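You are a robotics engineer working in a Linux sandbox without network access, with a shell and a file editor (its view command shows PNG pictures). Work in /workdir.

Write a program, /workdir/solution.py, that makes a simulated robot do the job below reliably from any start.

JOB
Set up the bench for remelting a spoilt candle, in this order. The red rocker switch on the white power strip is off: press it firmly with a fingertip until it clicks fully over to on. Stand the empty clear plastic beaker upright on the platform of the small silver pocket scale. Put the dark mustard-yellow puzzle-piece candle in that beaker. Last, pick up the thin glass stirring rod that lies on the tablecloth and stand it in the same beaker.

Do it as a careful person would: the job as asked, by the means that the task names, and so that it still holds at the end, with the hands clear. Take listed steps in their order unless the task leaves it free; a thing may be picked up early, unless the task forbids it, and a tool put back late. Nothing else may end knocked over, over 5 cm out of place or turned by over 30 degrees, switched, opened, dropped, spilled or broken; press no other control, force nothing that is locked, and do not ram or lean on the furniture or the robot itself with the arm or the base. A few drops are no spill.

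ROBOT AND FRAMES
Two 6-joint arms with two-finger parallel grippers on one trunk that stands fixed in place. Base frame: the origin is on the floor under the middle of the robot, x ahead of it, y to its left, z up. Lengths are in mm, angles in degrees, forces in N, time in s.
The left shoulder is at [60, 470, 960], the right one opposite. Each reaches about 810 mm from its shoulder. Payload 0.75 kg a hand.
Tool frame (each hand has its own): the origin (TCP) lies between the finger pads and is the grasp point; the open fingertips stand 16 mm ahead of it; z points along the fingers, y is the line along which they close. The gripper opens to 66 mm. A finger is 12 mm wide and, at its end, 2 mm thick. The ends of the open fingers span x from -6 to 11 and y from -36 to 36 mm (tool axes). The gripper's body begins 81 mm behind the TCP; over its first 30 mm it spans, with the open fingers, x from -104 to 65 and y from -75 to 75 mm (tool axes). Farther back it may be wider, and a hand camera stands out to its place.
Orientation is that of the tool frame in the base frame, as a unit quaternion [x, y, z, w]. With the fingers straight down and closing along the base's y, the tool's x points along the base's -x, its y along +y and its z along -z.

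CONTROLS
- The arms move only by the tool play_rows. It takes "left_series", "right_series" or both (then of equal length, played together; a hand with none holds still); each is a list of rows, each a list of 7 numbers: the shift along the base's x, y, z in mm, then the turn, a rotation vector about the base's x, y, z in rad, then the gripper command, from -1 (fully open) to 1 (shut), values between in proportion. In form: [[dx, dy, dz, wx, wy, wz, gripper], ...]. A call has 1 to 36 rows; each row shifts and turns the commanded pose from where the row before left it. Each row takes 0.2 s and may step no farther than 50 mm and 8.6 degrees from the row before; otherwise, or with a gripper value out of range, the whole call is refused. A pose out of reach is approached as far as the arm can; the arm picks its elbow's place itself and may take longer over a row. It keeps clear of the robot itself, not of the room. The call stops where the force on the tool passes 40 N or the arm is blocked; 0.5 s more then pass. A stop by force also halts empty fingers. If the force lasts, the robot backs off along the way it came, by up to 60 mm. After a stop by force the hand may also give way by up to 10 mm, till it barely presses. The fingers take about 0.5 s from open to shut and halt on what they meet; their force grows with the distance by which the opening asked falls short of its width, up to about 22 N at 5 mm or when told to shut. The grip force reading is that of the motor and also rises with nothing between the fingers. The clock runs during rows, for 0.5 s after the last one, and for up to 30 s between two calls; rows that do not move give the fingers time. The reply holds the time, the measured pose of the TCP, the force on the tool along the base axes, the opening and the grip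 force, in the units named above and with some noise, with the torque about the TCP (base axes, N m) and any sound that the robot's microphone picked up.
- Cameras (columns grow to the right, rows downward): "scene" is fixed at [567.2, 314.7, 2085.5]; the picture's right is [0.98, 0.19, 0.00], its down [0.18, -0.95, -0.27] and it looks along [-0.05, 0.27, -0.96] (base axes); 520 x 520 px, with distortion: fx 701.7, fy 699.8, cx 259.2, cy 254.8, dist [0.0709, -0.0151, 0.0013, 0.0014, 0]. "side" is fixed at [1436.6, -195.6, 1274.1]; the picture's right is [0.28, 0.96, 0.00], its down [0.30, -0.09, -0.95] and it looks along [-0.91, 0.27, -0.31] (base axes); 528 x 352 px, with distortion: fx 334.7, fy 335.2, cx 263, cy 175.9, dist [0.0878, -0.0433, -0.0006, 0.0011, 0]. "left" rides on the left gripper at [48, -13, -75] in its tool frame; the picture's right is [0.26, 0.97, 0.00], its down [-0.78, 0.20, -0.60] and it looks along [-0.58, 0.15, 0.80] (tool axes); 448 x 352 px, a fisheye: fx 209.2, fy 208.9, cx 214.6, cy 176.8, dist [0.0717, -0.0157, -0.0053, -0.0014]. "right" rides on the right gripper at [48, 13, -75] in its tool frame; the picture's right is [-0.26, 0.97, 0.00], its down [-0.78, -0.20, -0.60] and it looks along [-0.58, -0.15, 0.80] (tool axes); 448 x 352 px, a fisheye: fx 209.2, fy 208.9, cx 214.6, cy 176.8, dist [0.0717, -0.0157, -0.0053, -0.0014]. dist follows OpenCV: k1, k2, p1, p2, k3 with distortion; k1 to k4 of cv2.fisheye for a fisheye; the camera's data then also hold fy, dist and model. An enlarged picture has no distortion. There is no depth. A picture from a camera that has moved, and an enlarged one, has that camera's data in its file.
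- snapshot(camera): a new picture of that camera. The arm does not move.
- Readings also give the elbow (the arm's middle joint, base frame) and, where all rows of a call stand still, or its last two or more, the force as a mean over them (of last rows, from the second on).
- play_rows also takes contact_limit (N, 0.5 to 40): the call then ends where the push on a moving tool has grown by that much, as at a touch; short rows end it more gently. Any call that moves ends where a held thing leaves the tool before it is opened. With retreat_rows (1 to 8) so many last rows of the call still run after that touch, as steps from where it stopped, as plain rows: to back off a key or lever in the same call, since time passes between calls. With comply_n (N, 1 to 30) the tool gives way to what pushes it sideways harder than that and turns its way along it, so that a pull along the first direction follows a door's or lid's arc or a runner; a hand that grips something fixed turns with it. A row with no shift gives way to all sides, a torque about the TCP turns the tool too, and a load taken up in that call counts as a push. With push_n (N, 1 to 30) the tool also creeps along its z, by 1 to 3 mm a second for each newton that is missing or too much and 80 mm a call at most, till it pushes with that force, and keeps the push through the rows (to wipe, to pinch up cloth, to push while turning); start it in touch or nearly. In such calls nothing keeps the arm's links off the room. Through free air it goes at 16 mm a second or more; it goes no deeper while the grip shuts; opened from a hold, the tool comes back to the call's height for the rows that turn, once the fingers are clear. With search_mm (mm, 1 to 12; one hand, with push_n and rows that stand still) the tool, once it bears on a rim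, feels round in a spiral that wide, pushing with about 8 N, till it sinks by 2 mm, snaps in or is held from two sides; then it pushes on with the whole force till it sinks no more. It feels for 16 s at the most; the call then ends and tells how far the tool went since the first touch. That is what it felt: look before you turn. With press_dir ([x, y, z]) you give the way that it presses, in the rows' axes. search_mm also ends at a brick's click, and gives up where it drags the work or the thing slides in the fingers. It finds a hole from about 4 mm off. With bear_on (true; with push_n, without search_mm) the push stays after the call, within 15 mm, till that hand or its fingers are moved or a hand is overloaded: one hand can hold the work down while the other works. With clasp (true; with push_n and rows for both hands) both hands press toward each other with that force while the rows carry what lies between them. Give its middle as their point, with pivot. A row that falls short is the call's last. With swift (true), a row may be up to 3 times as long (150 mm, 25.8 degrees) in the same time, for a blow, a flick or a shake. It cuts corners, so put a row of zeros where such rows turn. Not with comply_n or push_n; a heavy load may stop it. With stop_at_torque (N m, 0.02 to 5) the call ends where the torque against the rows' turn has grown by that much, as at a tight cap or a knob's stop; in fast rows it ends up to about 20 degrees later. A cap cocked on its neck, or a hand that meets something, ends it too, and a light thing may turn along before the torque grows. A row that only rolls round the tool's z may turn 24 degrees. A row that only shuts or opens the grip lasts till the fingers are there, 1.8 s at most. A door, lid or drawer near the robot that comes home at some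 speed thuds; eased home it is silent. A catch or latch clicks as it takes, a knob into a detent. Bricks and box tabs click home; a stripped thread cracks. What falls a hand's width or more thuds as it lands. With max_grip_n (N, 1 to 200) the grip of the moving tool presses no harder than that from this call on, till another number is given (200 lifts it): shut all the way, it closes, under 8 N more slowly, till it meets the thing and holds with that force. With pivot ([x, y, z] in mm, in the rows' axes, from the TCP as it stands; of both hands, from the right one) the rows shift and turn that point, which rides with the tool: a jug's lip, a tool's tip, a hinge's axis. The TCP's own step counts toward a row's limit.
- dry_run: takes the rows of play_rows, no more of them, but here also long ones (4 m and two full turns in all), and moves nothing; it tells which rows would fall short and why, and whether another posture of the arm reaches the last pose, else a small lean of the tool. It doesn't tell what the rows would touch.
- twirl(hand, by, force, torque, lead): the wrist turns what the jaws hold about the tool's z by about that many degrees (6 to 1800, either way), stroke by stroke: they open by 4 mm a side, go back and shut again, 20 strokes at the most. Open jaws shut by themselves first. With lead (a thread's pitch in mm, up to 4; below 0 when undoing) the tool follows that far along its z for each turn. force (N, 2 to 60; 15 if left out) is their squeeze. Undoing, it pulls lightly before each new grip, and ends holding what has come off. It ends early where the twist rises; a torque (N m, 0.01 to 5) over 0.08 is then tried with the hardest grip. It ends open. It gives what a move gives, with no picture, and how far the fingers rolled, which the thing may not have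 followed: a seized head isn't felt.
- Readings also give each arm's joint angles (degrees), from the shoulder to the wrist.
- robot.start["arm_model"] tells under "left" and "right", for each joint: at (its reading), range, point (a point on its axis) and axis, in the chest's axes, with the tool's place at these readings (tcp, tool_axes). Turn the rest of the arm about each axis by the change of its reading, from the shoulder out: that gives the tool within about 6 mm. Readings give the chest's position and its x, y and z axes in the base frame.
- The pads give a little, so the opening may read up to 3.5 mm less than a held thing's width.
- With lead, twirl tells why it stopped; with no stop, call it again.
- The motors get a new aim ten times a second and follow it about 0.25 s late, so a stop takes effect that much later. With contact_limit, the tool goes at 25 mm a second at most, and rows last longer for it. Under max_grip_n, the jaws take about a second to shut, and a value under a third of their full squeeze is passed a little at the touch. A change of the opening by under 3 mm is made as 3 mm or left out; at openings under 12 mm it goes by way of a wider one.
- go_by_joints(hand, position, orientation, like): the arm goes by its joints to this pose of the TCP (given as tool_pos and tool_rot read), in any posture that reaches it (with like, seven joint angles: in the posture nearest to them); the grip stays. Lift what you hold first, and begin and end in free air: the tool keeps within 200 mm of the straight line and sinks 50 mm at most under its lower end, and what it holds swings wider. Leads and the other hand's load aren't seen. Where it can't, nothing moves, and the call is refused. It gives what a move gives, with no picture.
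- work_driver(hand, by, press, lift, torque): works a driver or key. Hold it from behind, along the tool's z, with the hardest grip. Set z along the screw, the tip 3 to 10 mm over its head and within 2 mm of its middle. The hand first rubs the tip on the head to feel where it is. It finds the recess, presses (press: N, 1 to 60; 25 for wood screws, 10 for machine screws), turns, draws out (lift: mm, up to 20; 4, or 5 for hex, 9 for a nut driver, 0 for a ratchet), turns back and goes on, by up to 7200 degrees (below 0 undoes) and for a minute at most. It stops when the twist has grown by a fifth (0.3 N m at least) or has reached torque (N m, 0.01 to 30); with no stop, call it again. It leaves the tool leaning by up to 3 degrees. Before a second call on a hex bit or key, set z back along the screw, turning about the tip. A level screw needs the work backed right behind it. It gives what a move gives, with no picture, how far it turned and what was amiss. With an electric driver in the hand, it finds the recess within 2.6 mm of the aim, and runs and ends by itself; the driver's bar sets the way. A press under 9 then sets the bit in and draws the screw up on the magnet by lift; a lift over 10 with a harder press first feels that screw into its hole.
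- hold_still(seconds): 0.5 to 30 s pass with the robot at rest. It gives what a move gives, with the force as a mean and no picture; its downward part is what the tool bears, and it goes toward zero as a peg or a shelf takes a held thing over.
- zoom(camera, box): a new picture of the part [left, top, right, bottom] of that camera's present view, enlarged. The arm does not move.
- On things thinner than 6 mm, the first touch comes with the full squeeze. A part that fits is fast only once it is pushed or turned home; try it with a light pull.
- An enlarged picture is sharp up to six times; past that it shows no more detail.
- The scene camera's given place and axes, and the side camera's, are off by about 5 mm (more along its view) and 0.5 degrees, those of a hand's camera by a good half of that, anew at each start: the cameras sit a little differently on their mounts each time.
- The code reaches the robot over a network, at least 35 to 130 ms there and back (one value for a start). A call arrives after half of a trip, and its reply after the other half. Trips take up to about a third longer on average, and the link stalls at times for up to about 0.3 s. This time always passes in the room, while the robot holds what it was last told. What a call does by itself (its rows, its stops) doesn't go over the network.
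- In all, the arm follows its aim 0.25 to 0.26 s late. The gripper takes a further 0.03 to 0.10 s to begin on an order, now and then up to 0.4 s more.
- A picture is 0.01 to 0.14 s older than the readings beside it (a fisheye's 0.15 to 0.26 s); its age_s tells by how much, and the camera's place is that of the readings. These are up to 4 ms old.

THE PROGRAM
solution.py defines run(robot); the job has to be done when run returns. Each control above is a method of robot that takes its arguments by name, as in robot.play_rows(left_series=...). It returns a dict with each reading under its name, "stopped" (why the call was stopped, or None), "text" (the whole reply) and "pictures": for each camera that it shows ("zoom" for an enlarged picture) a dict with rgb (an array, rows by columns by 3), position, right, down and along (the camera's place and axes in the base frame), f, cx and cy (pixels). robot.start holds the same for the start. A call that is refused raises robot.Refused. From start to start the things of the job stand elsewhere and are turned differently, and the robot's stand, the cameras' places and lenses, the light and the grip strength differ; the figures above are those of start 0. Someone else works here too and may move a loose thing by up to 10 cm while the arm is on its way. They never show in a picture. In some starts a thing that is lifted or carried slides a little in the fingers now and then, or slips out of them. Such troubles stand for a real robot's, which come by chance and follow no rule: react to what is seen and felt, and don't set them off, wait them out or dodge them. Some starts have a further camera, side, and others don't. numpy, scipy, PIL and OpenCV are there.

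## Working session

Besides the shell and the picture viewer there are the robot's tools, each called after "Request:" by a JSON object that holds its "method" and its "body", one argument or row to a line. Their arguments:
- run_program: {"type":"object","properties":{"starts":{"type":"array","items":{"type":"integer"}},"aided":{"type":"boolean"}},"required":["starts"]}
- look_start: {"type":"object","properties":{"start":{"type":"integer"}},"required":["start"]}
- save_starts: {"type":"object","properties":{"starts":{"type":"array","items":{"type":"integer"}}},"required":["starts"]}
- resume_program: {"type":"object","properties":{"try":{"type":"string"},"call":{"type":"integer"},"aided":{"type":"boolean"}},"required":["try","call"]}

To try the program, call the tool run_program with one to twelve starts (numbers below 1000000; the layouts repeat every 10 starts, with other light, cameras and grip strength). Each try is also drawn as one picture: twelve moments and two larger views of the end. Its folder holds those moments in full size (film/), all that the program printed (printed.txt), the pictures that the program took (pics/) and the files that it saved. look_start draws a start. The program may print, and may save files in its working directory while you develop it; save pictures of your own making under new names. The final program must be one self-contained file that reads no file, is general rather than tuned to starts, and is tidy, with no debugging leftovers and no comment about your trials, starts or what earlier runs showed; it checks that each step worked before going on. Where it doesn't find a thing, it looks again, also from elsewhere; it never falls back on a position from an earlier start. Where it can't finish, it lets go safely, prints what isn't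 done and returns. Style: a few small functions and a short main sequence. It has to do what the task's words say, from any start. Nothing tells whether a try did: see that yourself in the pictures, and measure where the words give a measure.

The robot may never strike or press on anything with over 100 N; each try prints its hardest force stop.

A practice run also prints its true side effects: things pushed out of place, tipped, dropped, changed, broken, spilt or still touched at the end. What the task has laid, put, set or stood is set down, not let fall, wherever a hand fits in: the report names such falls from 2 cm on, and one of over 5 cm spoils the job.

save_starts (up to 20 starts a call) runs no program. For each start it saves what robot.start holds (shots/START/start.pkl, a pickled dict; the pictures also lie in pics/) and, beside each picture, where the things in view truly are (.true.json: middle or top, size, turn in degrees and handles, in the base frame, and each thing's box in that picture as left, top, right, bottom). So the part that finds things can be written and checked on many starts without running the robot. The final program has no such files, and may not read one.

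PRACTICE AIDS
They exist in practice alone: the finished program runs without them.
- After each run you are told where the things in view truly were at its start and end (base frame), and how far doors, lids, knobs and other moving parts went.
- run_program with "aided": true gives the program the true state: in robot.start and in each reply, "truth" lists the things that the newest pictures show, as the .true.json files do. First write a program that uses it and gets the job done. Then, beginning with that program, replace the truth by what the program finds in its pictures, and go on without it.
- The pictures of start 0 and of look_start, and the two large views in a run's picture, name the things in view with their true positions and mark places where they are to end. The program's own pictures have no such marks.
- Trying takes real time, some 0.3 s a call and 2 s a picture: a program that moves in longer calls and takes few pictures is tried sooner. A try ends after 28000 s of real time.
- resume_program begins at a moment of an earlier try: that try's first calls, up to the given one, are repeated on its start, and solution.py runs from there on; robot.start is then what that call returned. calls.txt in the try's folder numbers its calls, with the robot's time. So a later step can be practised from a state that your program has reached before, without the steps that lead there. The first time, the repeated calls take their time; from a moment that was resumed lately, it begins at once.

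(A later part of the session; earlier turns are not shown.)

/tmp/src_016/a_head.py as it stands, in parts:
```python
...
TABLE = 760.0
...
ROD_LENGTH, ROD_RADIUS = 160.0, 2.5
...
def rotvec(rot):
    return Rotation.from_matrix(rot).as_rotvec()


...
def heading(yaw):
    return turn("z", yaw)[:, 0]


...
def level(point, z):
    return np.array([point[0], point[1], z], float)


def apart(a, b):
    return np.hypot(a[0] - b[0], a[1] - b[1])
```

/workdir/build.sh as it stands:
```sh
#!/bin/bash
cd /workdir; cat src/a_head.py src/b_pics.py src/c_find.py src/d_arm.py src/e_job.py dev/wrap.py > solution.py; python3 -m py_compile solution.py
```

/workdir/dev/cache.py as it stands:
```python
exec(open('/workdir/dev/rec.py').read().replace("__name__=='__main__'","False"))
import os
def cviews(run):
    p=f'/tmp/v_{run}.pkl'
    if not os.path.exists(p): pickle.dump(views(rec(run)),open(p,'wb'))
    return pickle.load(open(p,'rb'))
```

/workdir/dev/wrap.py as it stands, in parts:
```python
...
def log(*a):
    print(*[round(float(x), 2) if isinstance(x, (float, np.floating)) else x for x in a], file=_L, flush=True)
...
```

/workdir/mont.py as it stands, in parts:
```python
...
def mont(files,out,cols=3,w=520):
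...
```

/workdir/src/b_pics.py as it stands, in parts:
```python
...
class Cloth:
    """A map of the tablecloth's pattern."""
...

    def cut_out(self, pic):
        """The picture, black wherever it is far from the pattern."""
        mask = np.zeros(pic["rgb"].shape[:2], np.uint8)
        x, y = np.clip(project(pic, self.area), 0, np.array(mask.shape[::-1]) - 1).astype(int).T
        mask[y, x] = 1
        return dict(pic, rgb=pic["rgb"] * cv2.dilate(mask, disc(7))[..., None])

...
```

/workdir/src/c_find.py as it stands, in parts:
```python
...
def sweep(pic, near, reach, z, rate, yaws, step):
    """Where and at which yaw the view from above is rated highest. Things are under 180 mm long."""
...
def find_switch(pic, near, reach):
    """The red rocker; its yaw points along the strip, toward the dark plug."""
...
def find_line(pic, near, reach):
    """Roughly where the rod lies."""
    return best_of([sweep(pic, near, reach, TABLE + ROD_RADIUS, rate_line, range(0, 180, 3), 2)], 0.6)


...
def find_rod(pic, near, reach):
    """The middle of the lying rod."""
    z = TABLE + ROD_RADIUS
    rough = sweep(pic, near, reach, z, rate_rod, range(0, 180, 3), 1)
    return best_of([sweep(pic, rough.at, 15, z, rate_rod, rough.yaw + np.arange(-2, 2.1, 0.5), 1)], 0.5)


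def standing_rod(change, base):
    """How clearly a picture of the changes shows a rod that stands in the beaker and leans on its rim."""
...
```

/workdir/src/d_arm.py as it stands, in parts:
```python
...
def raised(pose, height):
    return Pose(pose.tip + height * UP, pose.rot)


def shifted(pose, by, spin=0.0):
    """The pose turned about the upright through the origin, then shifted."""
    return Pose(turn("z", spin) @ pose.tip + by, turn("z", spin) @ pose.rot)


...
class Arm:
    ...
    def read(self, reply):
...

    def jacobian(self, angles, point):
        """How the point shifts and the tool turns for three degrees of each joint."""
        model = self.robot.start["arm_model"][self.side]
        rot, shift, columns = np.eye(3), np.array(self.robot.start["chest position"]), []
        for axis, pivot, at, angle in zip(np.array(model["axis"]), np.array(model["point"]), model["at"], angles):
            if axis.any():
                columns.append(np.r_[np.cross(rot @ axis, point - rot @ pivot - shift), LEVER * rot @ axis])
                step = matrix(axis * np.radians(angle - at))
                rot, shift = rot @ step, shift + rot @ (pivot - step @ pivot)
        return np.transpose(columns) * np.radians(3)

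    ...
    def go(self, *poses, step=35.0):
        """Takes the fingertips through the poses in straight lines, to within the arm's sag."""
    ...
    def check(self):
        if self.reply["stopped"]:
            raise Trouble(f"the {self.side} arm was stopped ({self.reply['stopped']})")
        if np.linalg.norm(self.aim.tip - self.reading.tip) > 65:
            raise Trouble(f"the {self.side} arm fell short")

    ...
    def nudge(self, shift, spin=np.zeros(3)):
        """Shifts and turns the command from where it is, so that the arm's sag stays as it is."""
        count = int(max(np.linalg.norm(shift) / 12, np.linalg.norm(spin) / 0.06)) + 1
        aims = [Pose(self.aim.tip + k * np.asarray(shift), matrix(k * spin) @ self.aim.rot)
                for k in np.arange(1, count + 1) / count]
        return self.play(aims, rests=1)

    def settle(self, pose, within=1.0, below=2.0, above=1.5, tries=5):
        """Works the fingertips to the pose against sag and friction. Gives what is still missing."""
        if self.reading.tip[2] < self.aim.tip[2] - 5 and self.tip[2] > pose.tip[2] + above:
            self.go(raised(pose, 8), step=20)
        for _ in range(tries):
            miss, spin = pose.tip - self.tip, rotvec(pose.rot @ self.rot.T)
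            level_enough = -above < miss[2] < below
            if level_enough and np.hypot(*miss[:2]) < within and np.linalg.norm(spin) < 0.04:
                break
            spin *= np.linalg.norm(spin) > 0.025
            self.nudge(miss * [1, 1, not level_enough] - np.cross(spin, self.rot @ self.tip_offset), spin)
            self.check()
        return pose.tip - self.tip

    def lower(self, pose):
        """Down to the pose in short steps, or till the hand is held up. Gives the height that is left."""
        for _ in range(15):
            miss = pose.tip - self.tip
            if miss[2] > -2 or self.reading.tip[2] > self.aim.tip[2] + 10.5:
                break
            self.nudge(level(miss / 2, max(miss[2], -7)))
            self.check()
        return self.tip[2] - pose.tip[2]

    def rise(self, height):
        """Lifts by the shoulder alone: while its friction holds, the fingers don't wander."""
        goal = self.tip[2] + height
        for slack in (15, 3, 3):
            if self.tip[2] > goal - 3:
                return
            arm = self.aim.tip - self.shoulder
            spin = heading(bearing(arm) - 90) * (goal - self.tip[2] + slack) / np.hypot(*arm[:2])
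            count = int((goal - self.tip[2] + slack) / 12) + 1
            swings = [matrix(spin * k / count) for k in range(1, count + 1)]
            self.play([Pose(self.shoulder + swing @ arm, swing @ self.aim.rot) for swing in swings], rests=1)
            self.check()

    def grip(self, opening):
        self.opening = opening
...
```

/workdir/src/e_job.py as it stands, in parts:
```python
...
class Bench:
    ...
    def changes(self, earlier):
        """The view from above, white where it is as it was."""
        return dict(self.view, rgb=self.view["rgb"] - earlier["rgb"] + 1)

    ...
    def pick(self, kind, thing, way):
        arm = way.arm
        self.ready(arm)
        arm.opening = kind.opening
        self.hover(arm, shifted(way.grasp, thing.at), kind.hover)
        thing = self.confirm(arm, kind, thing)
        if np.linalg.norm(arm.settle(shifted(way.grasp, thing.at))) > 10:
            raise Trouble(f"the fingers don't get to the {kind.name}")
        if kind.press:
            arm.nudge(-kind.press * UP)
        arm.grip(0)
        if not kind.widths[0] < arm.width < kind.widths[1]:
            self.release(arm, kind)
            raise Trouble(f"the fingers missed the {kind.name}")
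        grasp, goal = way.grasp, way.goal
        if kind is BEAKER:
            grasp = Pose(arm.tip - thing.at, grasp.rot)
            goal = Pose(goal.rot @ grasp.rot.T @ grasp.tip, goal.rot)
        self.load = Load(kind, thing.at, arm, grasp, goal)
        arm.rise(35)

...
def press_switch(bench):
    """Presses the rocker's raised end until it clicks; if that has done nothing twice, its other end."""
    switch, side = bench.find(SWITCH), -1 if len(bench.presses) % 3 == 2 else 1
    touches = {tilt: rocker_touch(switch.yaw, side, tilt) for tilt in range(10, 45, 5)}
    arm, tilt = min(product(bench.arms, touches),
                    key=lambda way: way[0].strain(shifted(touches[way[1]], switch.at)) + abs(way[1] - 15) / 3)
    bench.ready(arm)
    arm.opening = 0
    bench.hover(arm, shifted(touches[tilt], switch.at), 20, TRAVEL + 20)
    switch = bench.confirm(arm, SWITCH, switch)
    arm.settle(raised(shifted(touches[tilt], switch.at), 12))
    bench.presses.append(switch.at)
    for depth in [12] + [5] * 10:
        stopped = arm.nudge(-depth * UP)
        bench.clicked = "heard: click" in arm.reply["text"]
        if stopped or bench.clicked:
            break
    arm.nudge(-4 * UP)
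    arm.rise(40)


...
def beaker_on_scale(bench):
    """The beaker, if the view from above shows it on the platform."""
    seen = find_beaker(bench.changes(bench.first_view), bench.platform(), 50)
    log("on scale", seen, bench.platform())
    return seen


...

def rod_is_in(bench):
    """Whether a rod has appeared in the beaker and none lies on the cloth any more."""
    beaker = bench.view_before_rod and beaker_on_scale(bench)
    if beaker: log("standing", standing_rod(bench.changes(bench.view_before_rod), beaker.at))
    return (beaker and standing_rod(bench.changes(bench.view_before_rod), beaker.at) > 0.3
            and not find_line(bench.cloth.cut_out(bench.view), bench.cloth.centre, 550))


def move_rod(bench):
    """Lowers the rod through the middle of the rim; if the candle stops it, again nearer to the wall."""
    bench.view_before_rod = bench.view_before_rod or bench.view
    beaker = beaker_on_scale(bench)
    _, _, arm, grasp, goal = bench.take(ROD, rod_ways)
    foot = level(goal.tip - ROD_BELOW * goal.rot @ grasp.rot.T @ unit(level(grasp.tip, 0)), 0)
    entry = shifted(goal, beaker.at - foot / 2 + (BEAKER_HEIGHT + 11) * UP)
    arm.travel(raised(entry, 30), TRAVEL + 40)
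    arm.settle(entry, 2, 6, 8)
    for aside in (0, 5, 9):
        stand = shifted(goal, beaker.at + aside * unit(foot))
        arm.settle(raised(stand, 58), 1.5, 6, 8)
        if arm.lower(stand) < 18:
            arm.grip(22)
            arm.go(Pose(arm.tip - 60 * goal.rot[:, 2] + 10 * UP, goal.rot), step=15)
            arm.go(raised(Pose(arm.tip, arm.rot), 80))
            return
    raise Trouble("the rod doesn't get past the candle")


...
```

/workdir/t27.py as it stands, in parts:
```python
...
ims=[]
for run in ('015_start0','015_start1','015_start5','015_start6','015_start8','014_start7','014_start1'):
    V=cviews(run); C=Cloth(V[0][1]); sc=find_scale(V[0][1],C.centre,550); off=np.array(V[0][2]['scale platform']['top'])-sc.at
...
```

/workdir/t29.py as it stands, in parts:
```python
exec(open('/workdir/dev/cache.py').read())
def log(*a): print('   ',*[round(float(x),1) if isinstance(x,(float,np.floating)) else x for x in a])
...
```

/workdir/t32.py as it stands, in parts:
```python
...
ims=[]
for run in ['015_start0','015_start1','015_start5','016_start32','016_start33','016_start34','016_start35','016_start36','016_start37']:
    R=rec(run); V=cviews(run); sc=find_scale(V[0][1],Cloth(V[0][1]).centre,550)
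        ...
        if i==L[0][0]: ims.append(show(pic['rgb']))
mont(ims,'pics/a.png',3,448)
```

View /workdir/runs/018_start43/film.png

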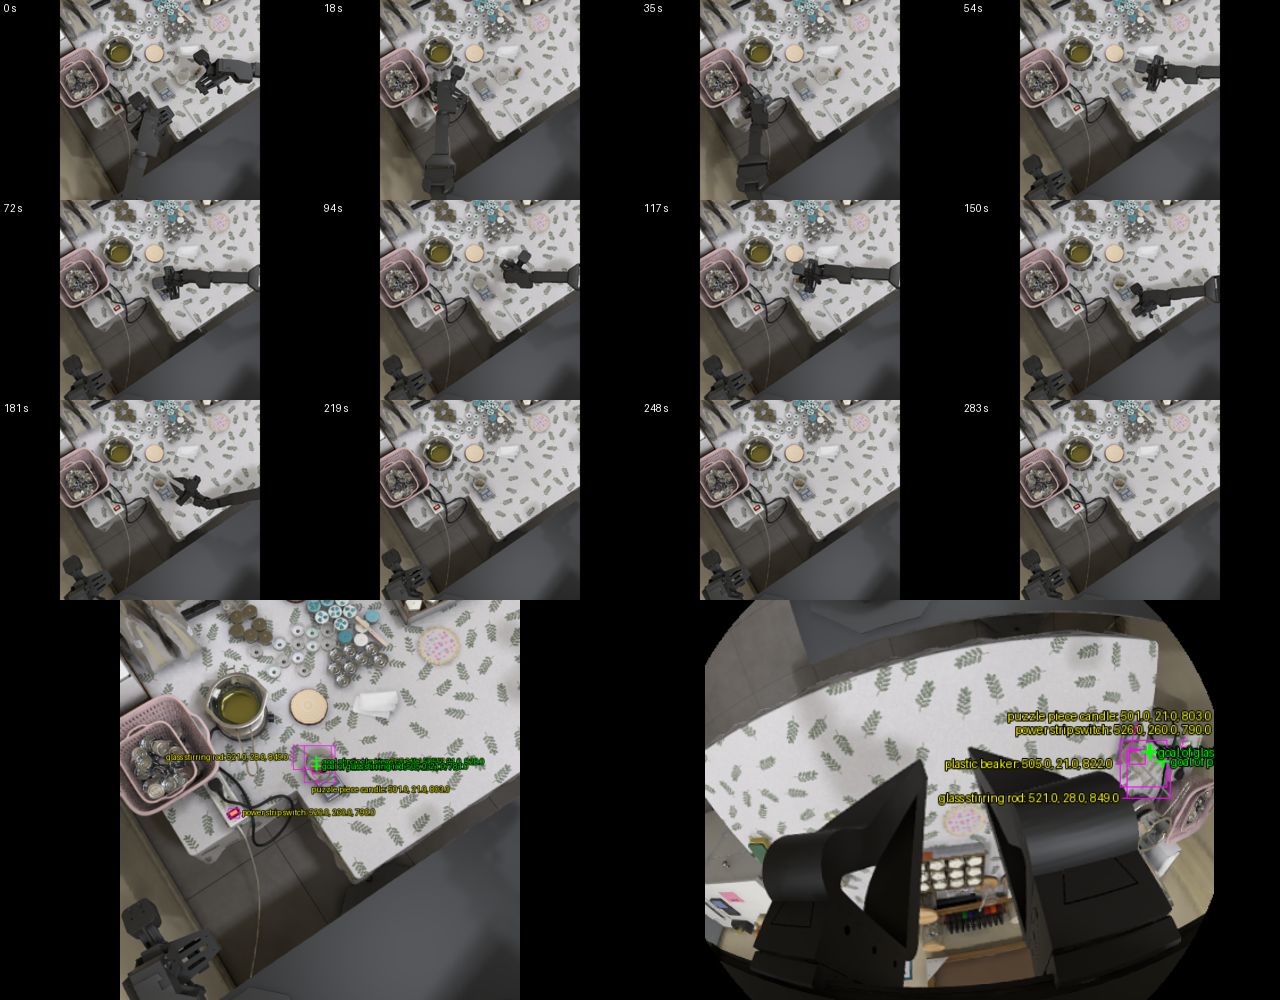

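```bash
cd /workdir && sed -n 114,240p runs/018_start43/log.txt | grep -v "^on scale\|^patch" | cut -c1-200
```

```text
STEP stand the rod in the beaker
find rod Thing(at=array([263.1, -21.1, 762.5], dtype=float32), yaw=0.0, score=0.8755278587341309)
way rod 3.57 -10.97 right [ -0. -10.   0.] [39.   0.   0.4] goal [ 20.1 -16.  124.3] giver 3.49 right taker -12.28 right
  #147 t=142 r n=18 tip [307.4 -26.5 838. ] lag [ 2.3 -1.6  5.5] ang [ -1.6 -11.8   0.6] F [3.4 4.  6.1] w 26.1 
  look #149 sure=True jump [2.9 6.6 4.1] [-0.4 -0.2  0. ] tip [310.3 -19.9 842.1] q [56.3, 46.2, 0.0, 57.7, 7.3, 83.6, 57.9]
  #150 t=143 r n=3 tip [303.1 -23.4 795.5] lag [ 0.6 -2.6  4.8] ang [-1.1 -9.6  0.2] F [4.5 4.  4.1] w 26.1 
  #151 t=145 r n=2 tip [302.1 -22.8 782.5] lag [ 0.6 -4.3  4.3] ang [-1.  -9.8 -0. ] F [-2.8 -6.   4.2] w 26.1 
  #152 t=146 r n=1 tip [301.7 -21.5 781.1] lag [ 0.1 -4.7  2.9] ang [-0.7 -9.8 -0.1] F [-11.8 -19.3   2.7] w 26.1 
  look #154 sure=True jump [-0.3 -0.3 -0.6] [-0.1  0.  -0. ] tip [301.4 -21.8 780.5] q [57.6, 48.7, 0.0, 64.9, 6.1, 72.9, 57.1]
sight rod Thing(at=array([247.1, -20.1, 762.5], dtype=float32), yaw=-0.5, score=0.6360397934913635) was [263.1 -21.1 762.5] 0.0 located True
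  #156 t=147 r n=2 tip [301.3 -21.6 762. ] lag [ 0.1 -6.3  1.9] ang [-0.9 -9.9 -0.6] F [-10.1 -17.5   4.6] w 26.1 
  #157 t=148 r n=1 tip [300.5 -18.8 761.5] lag [-0.6 -5.1  1.4] ang [-0.7 -9.8 -0.3] F [-10.7 -19.1   3.4] w 26.1 
  #158 t=149 r n=1 tip [300.5 -18.6 761.5] lag [-1.2 -3.6  1.4] ang [-0.7 -9.8 -0.3] F [-1.4 -0.3  3.5] w 26.1 
  #159 t=150 r n=1 tip [300.5 -19.4 760.5] lag [-1.8 -2.9  0.4] ang [-0.7 -9.8 -0.3] F [4.  7.8 1.9] w 26.1 
  #160 t=151 r n=1 tip [300.5 -19.5 760.4] lag [-2.4 -2.4 -2.1] ang [-0.7 -9.8 -0.3] F [-0.5 -0.4  2.6] w 26.1 
  #161 t=152 r n=1 tip [300.6 -19.1 760.3] lag [-2.3 -2.   5.8] ang [-0.5 -9.8 -0.3] F [0.5 0.4 9.8] w 25.4 
  #162 t=153 r n=0 tip [301.2 -18.3 760.1] lag [-1.8 -1.3  5.6] ang [-0.7 -9.7  0. ] F [-1.6 -1.6  9.4] w 3.5 
  #163 t=155 r n=5 tip [306.4  -9.5 787. ] lag [ -5.   -6.8 -18.3] ang [-0.6 -8.2  2.7] F [12.9 20.7 -5.1] w 3.5 
  #164 t=156 r n=1 tip [307.7  -8.4 794.5] lag [ -5.2  -8.2 -21.9] ang [-0.4 -7.7  3.2] F [ 3.6  3.5 -8.2] w 3.5 
  #165 t=164 r n=33 tip [ 511.5    2.8 1023.2] lag [-0.1  1.4 -1.7] ang [18.9 72.4 -3.3] F [2.9 5.9 4.2] w 3.5 
  #166 t=165 r n=2 tip [ 512.1   10.8 1008.7] lag [ 2.1 -0.1  3.6] ang [18.2 74.4  0.6] F [3.4 1.6 6.2] w 3.5 
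  #167 t=166 r n=1 tip [ 509.6   12.3 1008.1] lag [ 2.5 -0.8  3. ] ang [18.2 74.5  0.4] F [-0.4 -2.8  3.4] w 3.5 
  #168 t=167 r n=5 tip [511.2   4.7 959.8] lag [-0.   2.   3.5] ang [18.  74.3  0.4] F [1.1 1.3 4.9] w 3.5 
  #169 t=168 r n=1 tip [513.4   1.9 960.6] lag [0.2 1.1 4.2] ang [17.6 74.6  0.2] F [1.4 2.9 5. ] w 3.5 
  #170 t=169 r n=1 tip [513.8   2.  953.2] lag [0.6 0.8 3.8] ang [17.6 74.5  0.2] F [1.4 2.1 4.9] w 3.5 
  #171 t=170 r n=1 tip [513.9   1.1 946.1] lag [ 1.  -0.4  3.7] ang [17.4 74.4  0.2] F [1.5 1.5 6.3] w 3.5 
  #172 t=171 r n=1 tip [514.1   1.1 937.9] lag [ 1.4 -1.2  2.4] ang [17.3 74.4  0.1] F [ 1.6 -0.8  4.1] w 3.5 
  #173 t=172 r n=1 tip [513.9   1.9 931.2] lag [ 1.6 -1.3  2.7] ang [17.3 74.4  0.1] F [1.3 0.5 4.6] w 3.5 
  #174 t=173 r n=1 tip [514.1   1.9 924.6] lag [ 2.  -1.7  3. ] ang [17.2 74.4  0. ] F [1.6 0.4 5.3] w 3.5 
  #175 t=174 r n=1 tip [513.5   2.3 917.3] lag [ 1.8 -1.8  2.7] ang [17.1 74.3 -0. ] F [ 0.9 -0.6  4.3] w 3.5 
  #176 t=175 r n=1 tip [512.7   3.  910.2] lag [ 1.  -1.3  2.5] ang [17.1 74.3 -0. ] F [ 0.3 -0.1  4.6] w 3.5 
  #177 t=176 r n=1 tip [512.5   3.5 905. ] lag [ 0.4 -0.8  4.2] ang [17.2 74.5 -0.2] F [-5.3 -9.8  8.4] w 3.5 
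  #178 t=177 r n=1 tip [513.1   3.9 904.9] lag [ 0.5 -0.1  7.7] ang [17.3 74.9 -0.4] F [-5.7 -8.9  9. ] w 3.5 
  #179 t=178 r n=1 tip [513.5   4.1 904.9] lag [ 0.8  0.6 11.2] ang [17.4 75.2 -0.2] F [-4.3 -5.7  9.9] w 3.5 
  #180 t=180 r n=0 tip [513.5   3.9 904.6] lag [ 0.8  0.4 10.9] ang [17.3 75.2 -0.2] F [ 0.6  0.8 -0.5] w 21.4 
  #181 t=181 r n=5 tip [459.9 -15.8 909.9] lag [  1.8  -0.8 -19.9] ang [19.3 72.6 -1.4] F [ 9.1 14.5 -8. ] w 21.4 
  #182 t=183 r n=2 tip [456.6 -14.9 965.7] lag [ -1.8  -0.4 -23.1] ang [20.8 70.7 -2.9] F [-0.5  1.1 -9.4] w 21.4 
  #183 t=187 r n=17 tip [ 235.2 -431.7 1096.8] lag [2.5 0.3 2.9] ang [3.  1.8 4.4] F [ 1.2  0.3 -8.6] w 21.4 
standing 0.38
STEP stand the rod in the beaker
find rod Thing(at=array([568.1, 287.9, 762.5], dtype=float32), yaw=-0.5, score=0.7383506298065186)
way rod 24.56 -1.99 left [-180.5  -15.     0. ] [-39.    0.3   0.9] goal [  4.4   8.9 122.3] giver 24.56 left taker -12.58 right
  #194 t=204 l n=34 tip [523.4 291.4 831.4] lag [-1.8  1.5  6.6] ang [-179.5  -13.2   -0.9] F [ 3.3 -1.9  5.6] w 26.1 
  look #196 sure=True jump [-4.2 -1.9 -1.6] [ 0.3 -1.1  0.1] tip [519.2 289.5 829.9] q [24.2, 29.5, 0.0, 90.9, -10.4, 48.4, -151.0]
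  #197 t=206 l n=2 tip [521.5 291.  793.4] lag [-7.2  2.2  1.9] ang [-180.4  -13.2   -1.3] F [-12.4   4.8   4.1] w 26.1 
  #198 t=207 l n=2 tip [530.4 287.9 788.6] lag [-6.   1.7  6.9] ang [-180.6  -15.1   -0. ] F [-17.6   6.1   9.8] w 25.7 
  look #200 sure=True jump [-0.3  0.3 -0.6] [-0.   0.2  0. ] tip [530.2 288.2 788. ] q [23.4, 34.9, 0.0, 90.8, -9.9, 41.7, -152.5]
sight rod Thing(at=array([541.1, 285.9, 762.5], dtype=float32), yaw=-0.5, score=0.6233510375022888) was [568.1 287.9 762.5] -0.5 located True
  #202 t=209 l n=3 tip [533.4 286.7 787.5] lag [ 9.5  2.2 30.5] ang [-180.1  -18.3    1.1] F [ 3.   1.6 31. ] w 25.0 
  #203 t=210 l n=3 tip [533.9 286.4 788. ] lag [0. 0. 0.] ang [-180.1  -18.7    1. ] F [ 3.2 -2.2  4.2] w 26.1 stopped in row 4 (left hand): the force on the tool passed its limit at 50 N (the reading
TROUBLE the left arm was stopped (stopped in row 4 (left hand): the force on the tool passed its limit at 50 N (the readings are from after the stop); the commanded pose is now the measured one)
  #205 t=219 l n=36 tip [ 249.5  444.7 1098.1] lag [ 7.7 -3.8  6.8] ang [-1.4 -1.6  0.9] F [10.6 -2.   6.2] w 26.1 
standing 0.37
STEP stand the rod in the beaker
find rod Thing(at=array([573.1, 285.9, 762.5], dtype=float32), yaw=-0.5, score=0.6732805967330933)
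way rod 29.75 -1.99 left [-180.5  -15.     0. ] [-39.    0.3   0.9] goal [  4.4   8.9 122.3] giver 29.75 left taker -12.58 right
  #216 t=235 l n=33 tip [535.4 286.5 835.2] lag [ 3.3 -1.9  8.4] ang [-179.5  -15.5    0.8] F [ 3.8 -2.8  6.4] w 26.1 
  look #218 sure=True jump [ 0.4 -0.5  0.9] [ 0.2 -0.  -0.1] tip [535.8 286.  836.2] q [23.2, 30.6, 0.0, 88.0, -8.5, 48.0, -153.2]
  #219 t=236 l n=2 tip [538.1 285.6 800.1] lag [ 3.7 -0.9  8.4] ang [-180.5  -15.8    0.4] F [ 5.1 -1.2  5.7] w 26.1 
  #220 t=237 l n=2 tip [535.6 286.7 788.6] lag [ 5.2 -0.6 13.4] ang [-180.6  -16.3    0.4] F [ 6.9 -2.1 15.3] w 25.4 
  #221 t=238 l n=1 tip [535.6 286.7 788.6] lag [ 6.8 -0.2 13.4] ang [-180.4  -16.3    0.3] F [ 9.7 -3.2 13.4] w 25.7 
  #222 t=239 l n=1 tip [535.4 286.8 788.6] lag [ 8.   0.4 13.4] ang [-180.2  -16.8    0.6] F [13.2 -4.3 12.1] w 25.7 
  look #224 sure=False jump [0. 0. 0.] [0. 0. 0.] tip [535.4 286.8 788.6] q [23.3, 34.9, 0.0, 91.3, -10.5, 39.5, -151.6]
sight rod None was [573.1 285.9 762.5] -0.5 located False
TROUBLE the rod is no longer seen where it was
  #227 t=248 l n=36 tip [ 248.   444.9 1096.9] lag [ 7.  -3.2  6.3] ang [-1.1 -1.5  1.1] F [ 9.6 -2.6  4.9] w 26.1 
standing 0.36
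STEP stand the rod in the beaker
find rod Thing(at=array([571.1, 286.9, 762.5], dtype=float32), yaw=0.0, score=0.7172074913978577)
way rod 26.27 -1.99 left [-180.  -15.    0.] [-39.    0.    0.9] goal [  4.4   8.9 122.3] giver 26.27 left taker -12.58 right
  #238 t=265 l n=33 tip [532.8 288.6 833.4] lag [ 2.1 -1.   5.8] ang [-179.3  -15.3    0.8] F [ 3.7 -3.   6.1] w 26.1 
  look #240 sure=True jump [-0.2  0.1 -0.1] [-0.   0.   0.1] tip [532.7 288.6 833.3] q [23.0, 30.3, 0.0, 89.1, -8.3, 47.3, -153.2]
  #241 t=266 l n=2 tip [535.1 286.4 798.7] lag [ 2.7 -0.7  7. ] ang [-179.6  -15.6    0.6] F [ 4.7 -1.1  7. ] w 26.1 
  #242 t=268 l n=2 tip [534.1 286.3 788.6] lag [ 4.7 -1.4 12.1] ang [-179.7  -16.     0.6] F [ 3.4 -1.2 12.1] w 25.7 
  #243 t=268 l n=1 tip [534.2 286.4 788.4] lag [ 6.8 -1.9 11.8] ang [-179.7  -16.4    0.8] F [11.2 -4.5 12.8] w 25.7 
  #244 t=269 l n=1 tip [532.3 287.  789. ] lag [ 6.9 -1.7 12.4] ang [-179.7  -15.7    0.3] F [-7.3  5.   7.6] w 26.1 
  look #246 sure=False jump [0. 0. 0.] [0. 0. 0.] tip [532.3 287.  789. ] q [23.5, 34.8, 0.0, 91.0, -10.4, 40.8, -151.2]
sight rod Thing(at=array([542.1, 286. , 762.5], dtype=float32), yaw=-1.0, score=0.5659760236740112) was [571.1 286.9 762.5] 0.0 located False
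  #248 t=272 l n=3 tip [538.2 284.5 788.1] lag [12.5 -4.2 36.9] ang [-180.3  -17.4    0.6] F [-11.    5.2  33.1] w 25.4 
  #249 t=272 l n=3 tip [539.  284.1 788.9] lag [0. 0. 0.] ang [-180.3  -17.6    0.6] F [ 5.1 -2.1  2.7] w 26.1 stopped in row 3 (left hand): the force on the tool passed its limit at 40 N (the reading
TROUBLE the left arm was stopped (stopped in row 3 (left hand): the force on the tool passed its limit at 40 N (the readings are from after the stop); the commanded pose is now the measured one)
  #251 t=281 l n=36 tip [ 248.7  445.4 1096.7] lag [ 8.3 -2.2  6.6] ang [-1.2 -1.6  0.9] F [10.9 -1.4  6.6] w 26.1 
standing 0.36
```

```bash
cd /workdir && cat > t33.py <<'E'
exec(open('/workdir/dev/cache.py').read())
V=cviews('018_start43'); ims=[]
cl=Cloth(V[0][1])
for k in (0,4):
    v=V[k][1]
    ims+=[top(v,[568,288],130,762.5,250),top(cl.cut_out(v),[450,100],350,762.5,250)]
    print(find_line(cl.cut_out(v),[568,288],60),find_line(cl.cut_out(v),cl.centre,550))
ims+=[top(V[0][1],[263,-21],130,762.5,250),top(dict(V[4][1],rgb=V[4][1]['rgb']-V[3][1]['rgb']+1),[400,0],250,762.5,250)]
mont(ims,'pics/a.png',3,500)
E
python3 t33.py
```

```text
Thing(at=array([566. , 288. , 762.5], dtype=float32), yaw=0, score=np.float64(0.6649219989776611)) Thing(at=array([265.1, -19.1, 762.5], dtype=float32), yaw=0, score=np.float64(0.8125))
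Thing(at=array([566. , 288. , 762.5], dtype=float32), yaw=0, score=np.float64(0.6615976691246033)) Thing(at=array([567.1, 288.9, 762.5], dtype=float32), yaw=0, score=np.float64(0.625338613986969))
```

View /workdir/pics/a.png

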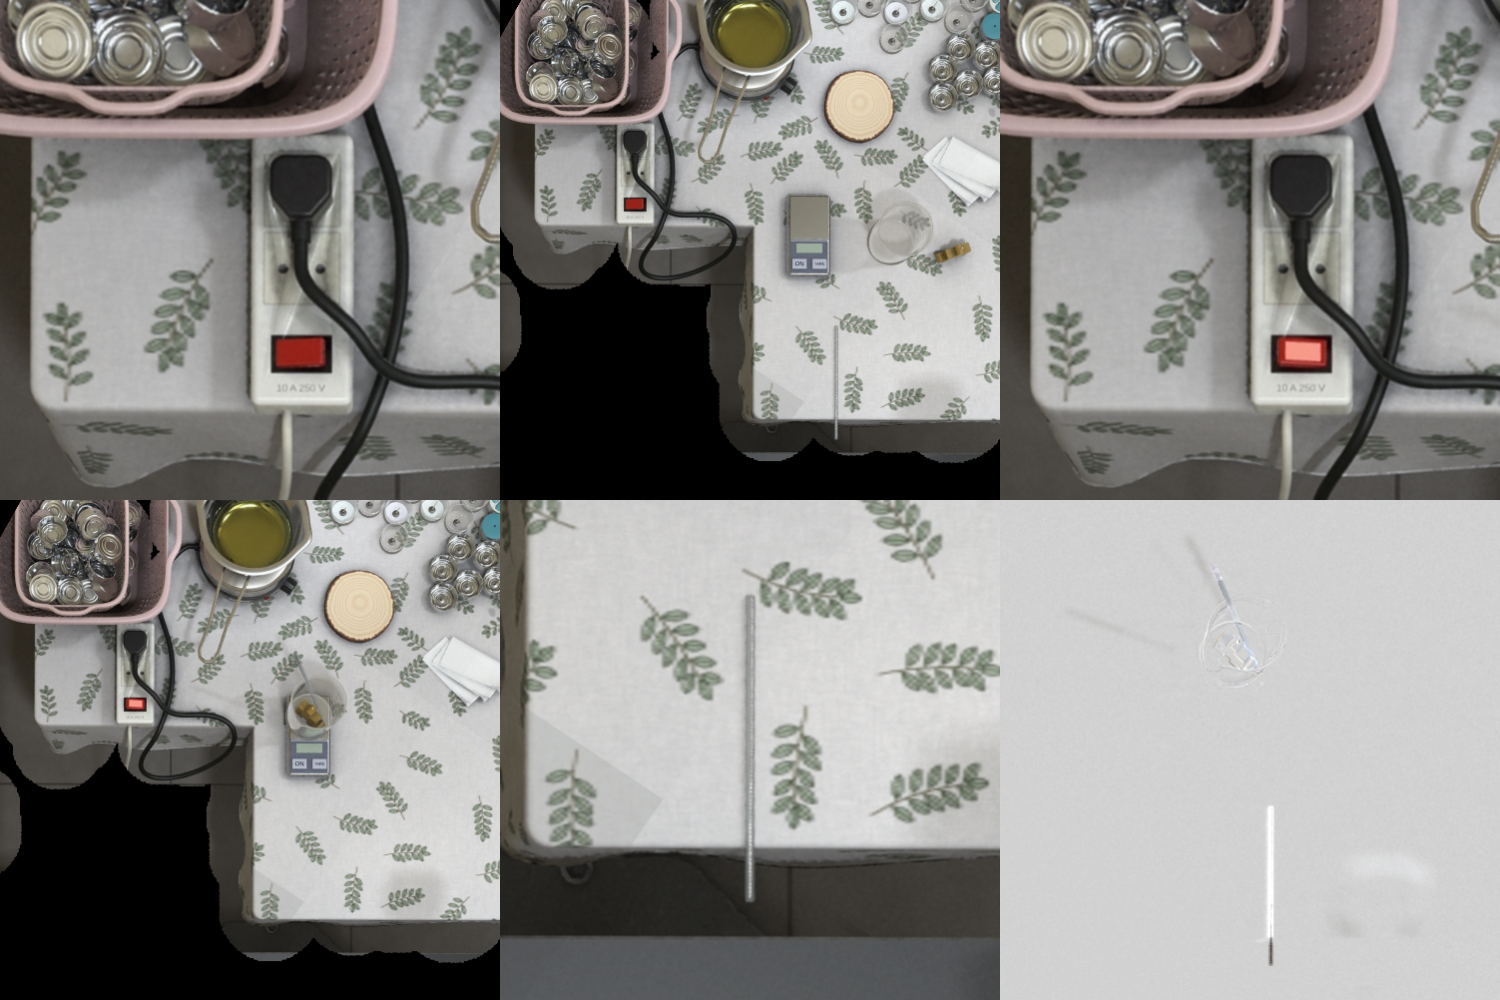

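```bash
cd /workdir && python3 - <<'E'
def sub(path, old, new, n=1):
    s=open(path).read(); assert s.count(old)==1, (path, old, s.count(old))
    open(path,'w').write(s.replace(old,new))
sub('src/b_pics.py','''    def cut_out(self, pic):
''','''    def leave_out(self, point, radius):
        self.area = self.area[apart(self.area.T, point) > radius]

    def cut_out(self, pic):
''')
E
cat > t34.py <<'E'
exec(open('/workdir/dev/cache.py').read())
ims=[]
for run in ['015_start0','015_start1','015_start5','015_start6','015_start8']+[f'016_start{k}' for k in (32,33,34,35,36,37)]+[f'018_start{k}' for k in (40,41,43,48,49)]:
    V=cviews(run); cl=Cloth(V[0][1]); sw=find_switch(V[0][1],cl.centre,550)
    raw=lambda v: sweep(v, cl.centre, 550, TABLE + ROD_RADIUS, rate_line, range(0, 180, 3), 2)
    a=raw(cl.cut_out(V[-1][1]))
    cl.leave_out(sw.at+45*heading(sw.yaw),85)
    r=raw(cl.cut_out(V[0][1])); b=raw(cl.cut_out(V[-1][1]))
    print(run,'rod',round(r.score,2),'false',round(a.score,2),a.at-sw.at,'masked',round(b.score,2),b.at-sw.at,b.yaw, 'fine',round(find_rod(V[0][1],r.at,45).score,2),find_rod(V[-1][1],b.at,45))
    ims.append(top(V[-1][1],b.at,100,762.5,110,b.yaw))
mont(ims,'pics/a.png',6,220)
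E
python3 t34.py
```

```text
015_start0 rod 0.72 false 0.72 [  49.5 -352.6  -30.5] masked 0.72 [  49.5 -352.6  -30.5] 45 fine 1.0 Thing(at=array([503.3, 462.8, 762.5], dtype=float32), yaw=np.float64(45.0), score=np.float64(0.9905195832252502))
015_start1 rod 0.79 false 0.37 [259.7 -19.5 -30.5] masked 0.37 [259.7 -19.5 -30.5] 177 fine 0.9 Thing(at=array([725.9, 253.4, 762.5], dtype=float32), yaw=np.float64(2.0), score=np.float64(0.6839269995689392))
015_start5 rod 0.73 false 0.52 [ 191.1 -745.9  -30.5] masked 0.52 [ 191.1 -745.9  -30.5] 81 fine 0.9 Thing(at=array([ 755. , -365.7,  762.5], dtype=float32), yaw=np.float64(84.5), score=np.float64(0.711727499961853))
015_start6 rod 0.8 false 0.36 [115.  -30.8 -30.5] masked 0.34 [243.5 165.1 -30.5] 171 fine 0.86 Thing(at=array([840.5, 590.4, 762.5], dtype=float32), yaw=np.float64(0.5), score=np.float64(0.9150623679161072))
015_start8 rod 0.81 false 0.44 [268.6 -21.4 -30.5] masked 0.44 [268.6 -21.4 -30.5] 177 fine 0.9 Thing(at=array([756.6, 309.4, 762.5], dtype=float32), yaw=np.float64(2.5), score=np.float64(0.776707649230957))
016_start32 rod 0.78 false 0.37 [277.7 -21.5 -30.5] masked 0.37 [277.7 -21.5 -30.5] 15 fine 0.86 Thing(at=array([771. , 248.5, 762.5], dtype=float32), yaw=np.float64(0.5), score=np.float64(0.7614392638206482))
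016_start33 rod 0.82 false 0.56 [ 209.9 -571.1  -30.5] masked 0.56 [ 209.9 -571.1  -30.5] 12 fine 0.91 None
016_start34 rod 0.81 false 0.53 [  -9.5 -208.5  -30.5] masked 0.53 [  -9.5 -208.5  -30.5] 0 fine 0.87 None
016_start35 rod 0.81 false 0.34 [228.  -26.6 -30.5] masked 0.34 [228.  -26.6 -30.5] 3 fine 0.87 Thing(at=array([809.9, 416.1, 762.5], dtype=float32), yaw=np.float64(0.0), score=np.float64(0.5467647314071655))
016_start36 rod 0.8 false 0.46 [263.6 -20.2 -30.5] masked 0.46 [263.6 -20.2 -30.5] 12 fine 0.88 Thing(at=array([810.3, 408.4, 762.5], dtype=float32), yaw=np.float64(6.0), score=np.float64(0.6732699275016785))
016_start37 rod 0.82 false 0.56 [ -15.  -211.   -30.5] masked 0.56 [ -15.  -211.   -30.5] 0 fine 0.92 Thing(at=array([501.4,  94.8, 762.5], dtype=float32), yaw=np.float64(4.5), score=np.float64(0.5817394256591797))
018_start40 rod 0.82 false 0.55 [ 20.8  61.3 -30.5] masked 0.33 [ 139.6 -165.   -30.5] 45 fine 0.97 Thing(at=array([590.9, 645.7, 762.5], dtype=float32), yaw=np.float64(45.5), score=np.float64(0.51535964012146))
018_start41 rod 0.8 false 0.55 [ 64.   30.  -30.5] masked 0.32 [ -24.8 -210.6  -30.5] 3 fine 0.84 None
018_start43 rod 0.81 false 0.58 [ 65.5  24.5 -30.5] masked 0.42 [ 265.6 -555.7  -30.5] 12 fine 0.87 None
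018_start48 rod 0.81 false 0.4 [242.8 -25.5 -30.5] masked 0.4 [242.8 -25.5 -30.5] 177 fine 0.9 Thing(at=array([722.6, 290.6, 762.5], dtype=float32), yaw=np.float64(-0.5), score=np.float64(0.7963383197784424))
018_start49 rod 0.82 false 0.39 [170.   61.  -30.5] masked 0.39 [166.   61.  -30.5] 0 fine 0.87 Thing(at=array([743.2, 460.5, 762.5], dtype=float32), yaw=np.float64(-0.5), score=np.float64(0.6547456979751587))
```

View /workdir/pics/a.png

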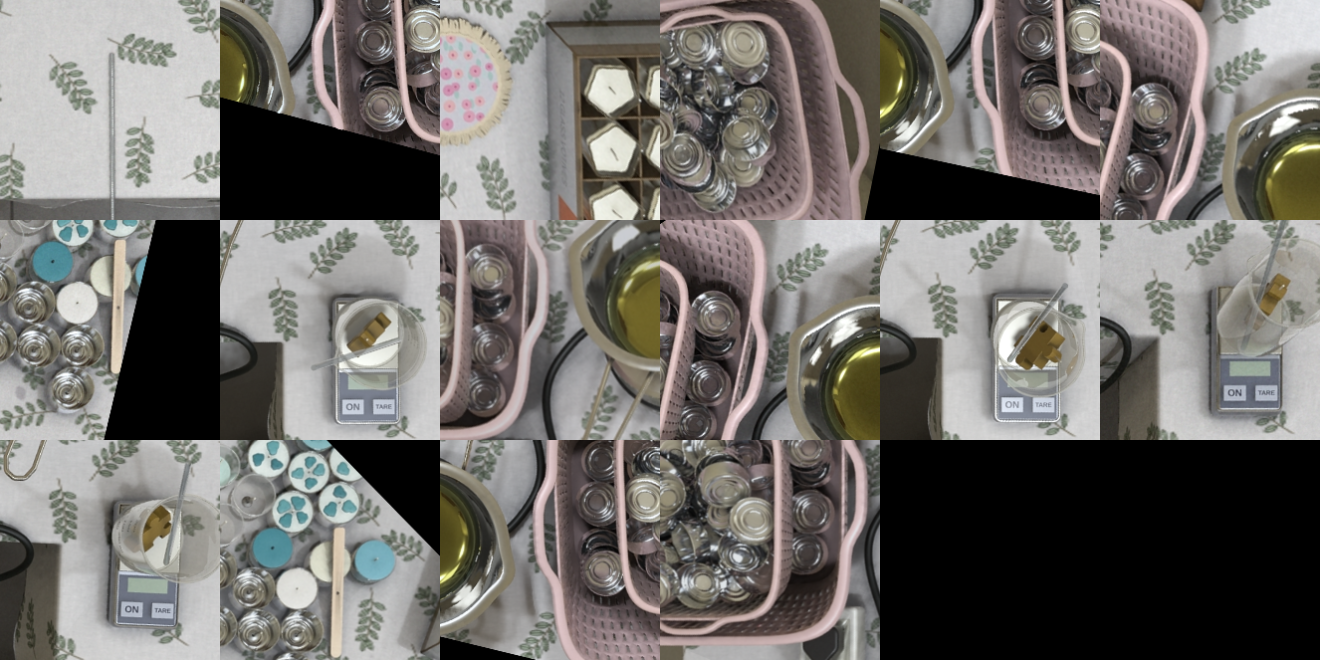

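```bash
cd /workdir && grep -n "leave_out" src/* ; python3 - <<'E'
def sub(path, old, new, n=1):
    s=open(path).read(); assert s.count(old)==1, (path, old, s.count(old))
    open(path,'w').write(s.replace(old,new))
J='src/e_job.py'; A='src/d_arm.py'
s=open(J).read(); a=s.index('def rod_is_in(bench):'); b=s.index('def move_rod(bench):')
open(J,'w').write(s[:a]+'''def rod_is_in(bench):
    """Whether a rod has appeared in the beaker, and none at a new place on the cloth."""
    beaker = bench.view_before_rod and beaker_on_scale(bench)
    if not beaker:
        return False
    change = bench.changes(bench.view_before_rod)
    log("standing", standing_rod(change, beaker.at))
    return standing_rod(change, beaker.at) > 0.2 and not find_line(change, bench.cloth.centre, 550)


'''+s[b:])
sub(J,'''    bench.presses.append(switch.at)
''','''    bench.presses.append(switch.at)
    bench.cloth.leave_out(switch.at + 45 * heading(switch.yaw), 85)  # the strip's sides look like the rod
''')
s=open(A).read(); a=s.index('    def settle(self'); b=s.index('    def rise(self')
open(A,'w').write(s[:a]+'''    def lower(self, pose):
        """Down to the pose in short steps, or till the hand is held up. Gives the height that is left."""
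        before = np.inf
        while (miss := pose.tip - self.tip)[2] < -2 and not (self.lag > 10 and before - self.tip[2] < 1.5):
            before = self.tip[2]
            self.nudge(level(miss / 2, max(miss[2], -7)))
            self.check()
        return -miss[2]

    def settle(self, pose, within=1.0, below=2.0, above=1.5, tries=5):
        """Works the fingertips to the pose against sag and friction. Gives what is still missing."""
        if self.lag < -5 and self.tip[2] > pose.tip[2] + above:
            self.go(raised(pose, 8), step=20)
        for _ in range(tries):
            miss, spin = pose.tip - self.tip, rotvec(pose.rot @ self.rot.T)
            level_enough = -above < miss[2] < below
            if self.lag > 15 or (level_enough and np.hypot(*miss[:2]) < within and np.linalg.norm(spin) < 0.04):
                break
            spin *= np.linalg.norm(spin) > 0.025
            self.nudge(miss * [1, 1, not level_enough] - np.cross(spin, self.rot @ self.tip_offset), spin)
            self.check()
        return pose.tip - self.tip

'''+s[b:])
sub(A,'''    def jacobian(self''','''    @property
    def lag(self):
        """How far the hand is above its command."""
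        return self.reading.tip[2] - self.aim.tip[2]

    def jacobian(self''')
sub(J,'''        if np.linalg.norm(arm.settle(shifted(way.grasp, thing.at))) > 10:
''','''        pose = shifted(way.grasp, thing.at)
        if arm.lower(raised(pose, 4)) > 5 or np.linalg.norm(arm.settle(pose)) > 10:
''')
E
cat > t35.py <<'E'
exec(open('/workdir/dev/cache.py').read())
for run in ['015_start1','015_start5','015_start6','015_start8']+[f'016_start{k}' for k in (32,33,34,35,36,37)]+[f'018_start{k}' for k in (40,41,43,48,49)]:
    V=cviews(run); cl=Cloth(V[0][1])
    raw=lambda v: sweep(v, cl.centre, 550, TABLE + ROD_RADIUS, rate_line, range(0, 180, 3), 2)
    ch=lambda a,b: dict(a,rgb=a['rgb']-b['rgb']+1)
    print(run,len(V),'new line at end',round(raw(ch(V[-1][1],V[-2][1])).score,2),'rod as a new line',round(raw(ch(V[-2][1],V[-1][1])).score,2),flush=True)
E
./build.sh; python3 t35.py; grep -h "standing" runs/018_*/log.txt | tr '\n' ' '
```

```text
src/b_pics.py:102:    def leave_out(self, point, radius):
015_start1 4 new line at end 0.0 rod as a new line 0.66
015_start5 5 new line at end 0.33 rod as a new line 0.7
015_start6 4 new line at end 0.07 rod as a new line 0.68
015_start8 4 new line at end 0.0 rod as a new line 0.68
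016_start32 7 new line at end 0.0 rod as a new line 0.64
016_start33 23 new line at end 0.0 rod as a new line 0.0
016_start34 6 new line at end 0.0 rod as a new line 0.67
016_start35 7 new line at end -0.07 rod as a new line 0.69
016_start36 5 new line at end 0.2 rod as a new line 0.68
016_start37 5 new line at end 0.0 rod as a new line 0.68
018_start40 5 new line at end 0.28 rod as a new line 0.79
018_start41 6 new line at end 0.54 rod as a new line 0.67
018_start43 8 new line at end 0.68 rod as a new line 0.55
018_start48 5 new line at end 0.0 rod as a new line 0.67
018_start49 7 new line at end -0.25 rod as a new line 0.6
standing 0.39 standing 0.56 standing 0.38 standing 0.37 standing 0.36 standing 0.36 standing 0.77 standing 0.03 standing 0.34 
```

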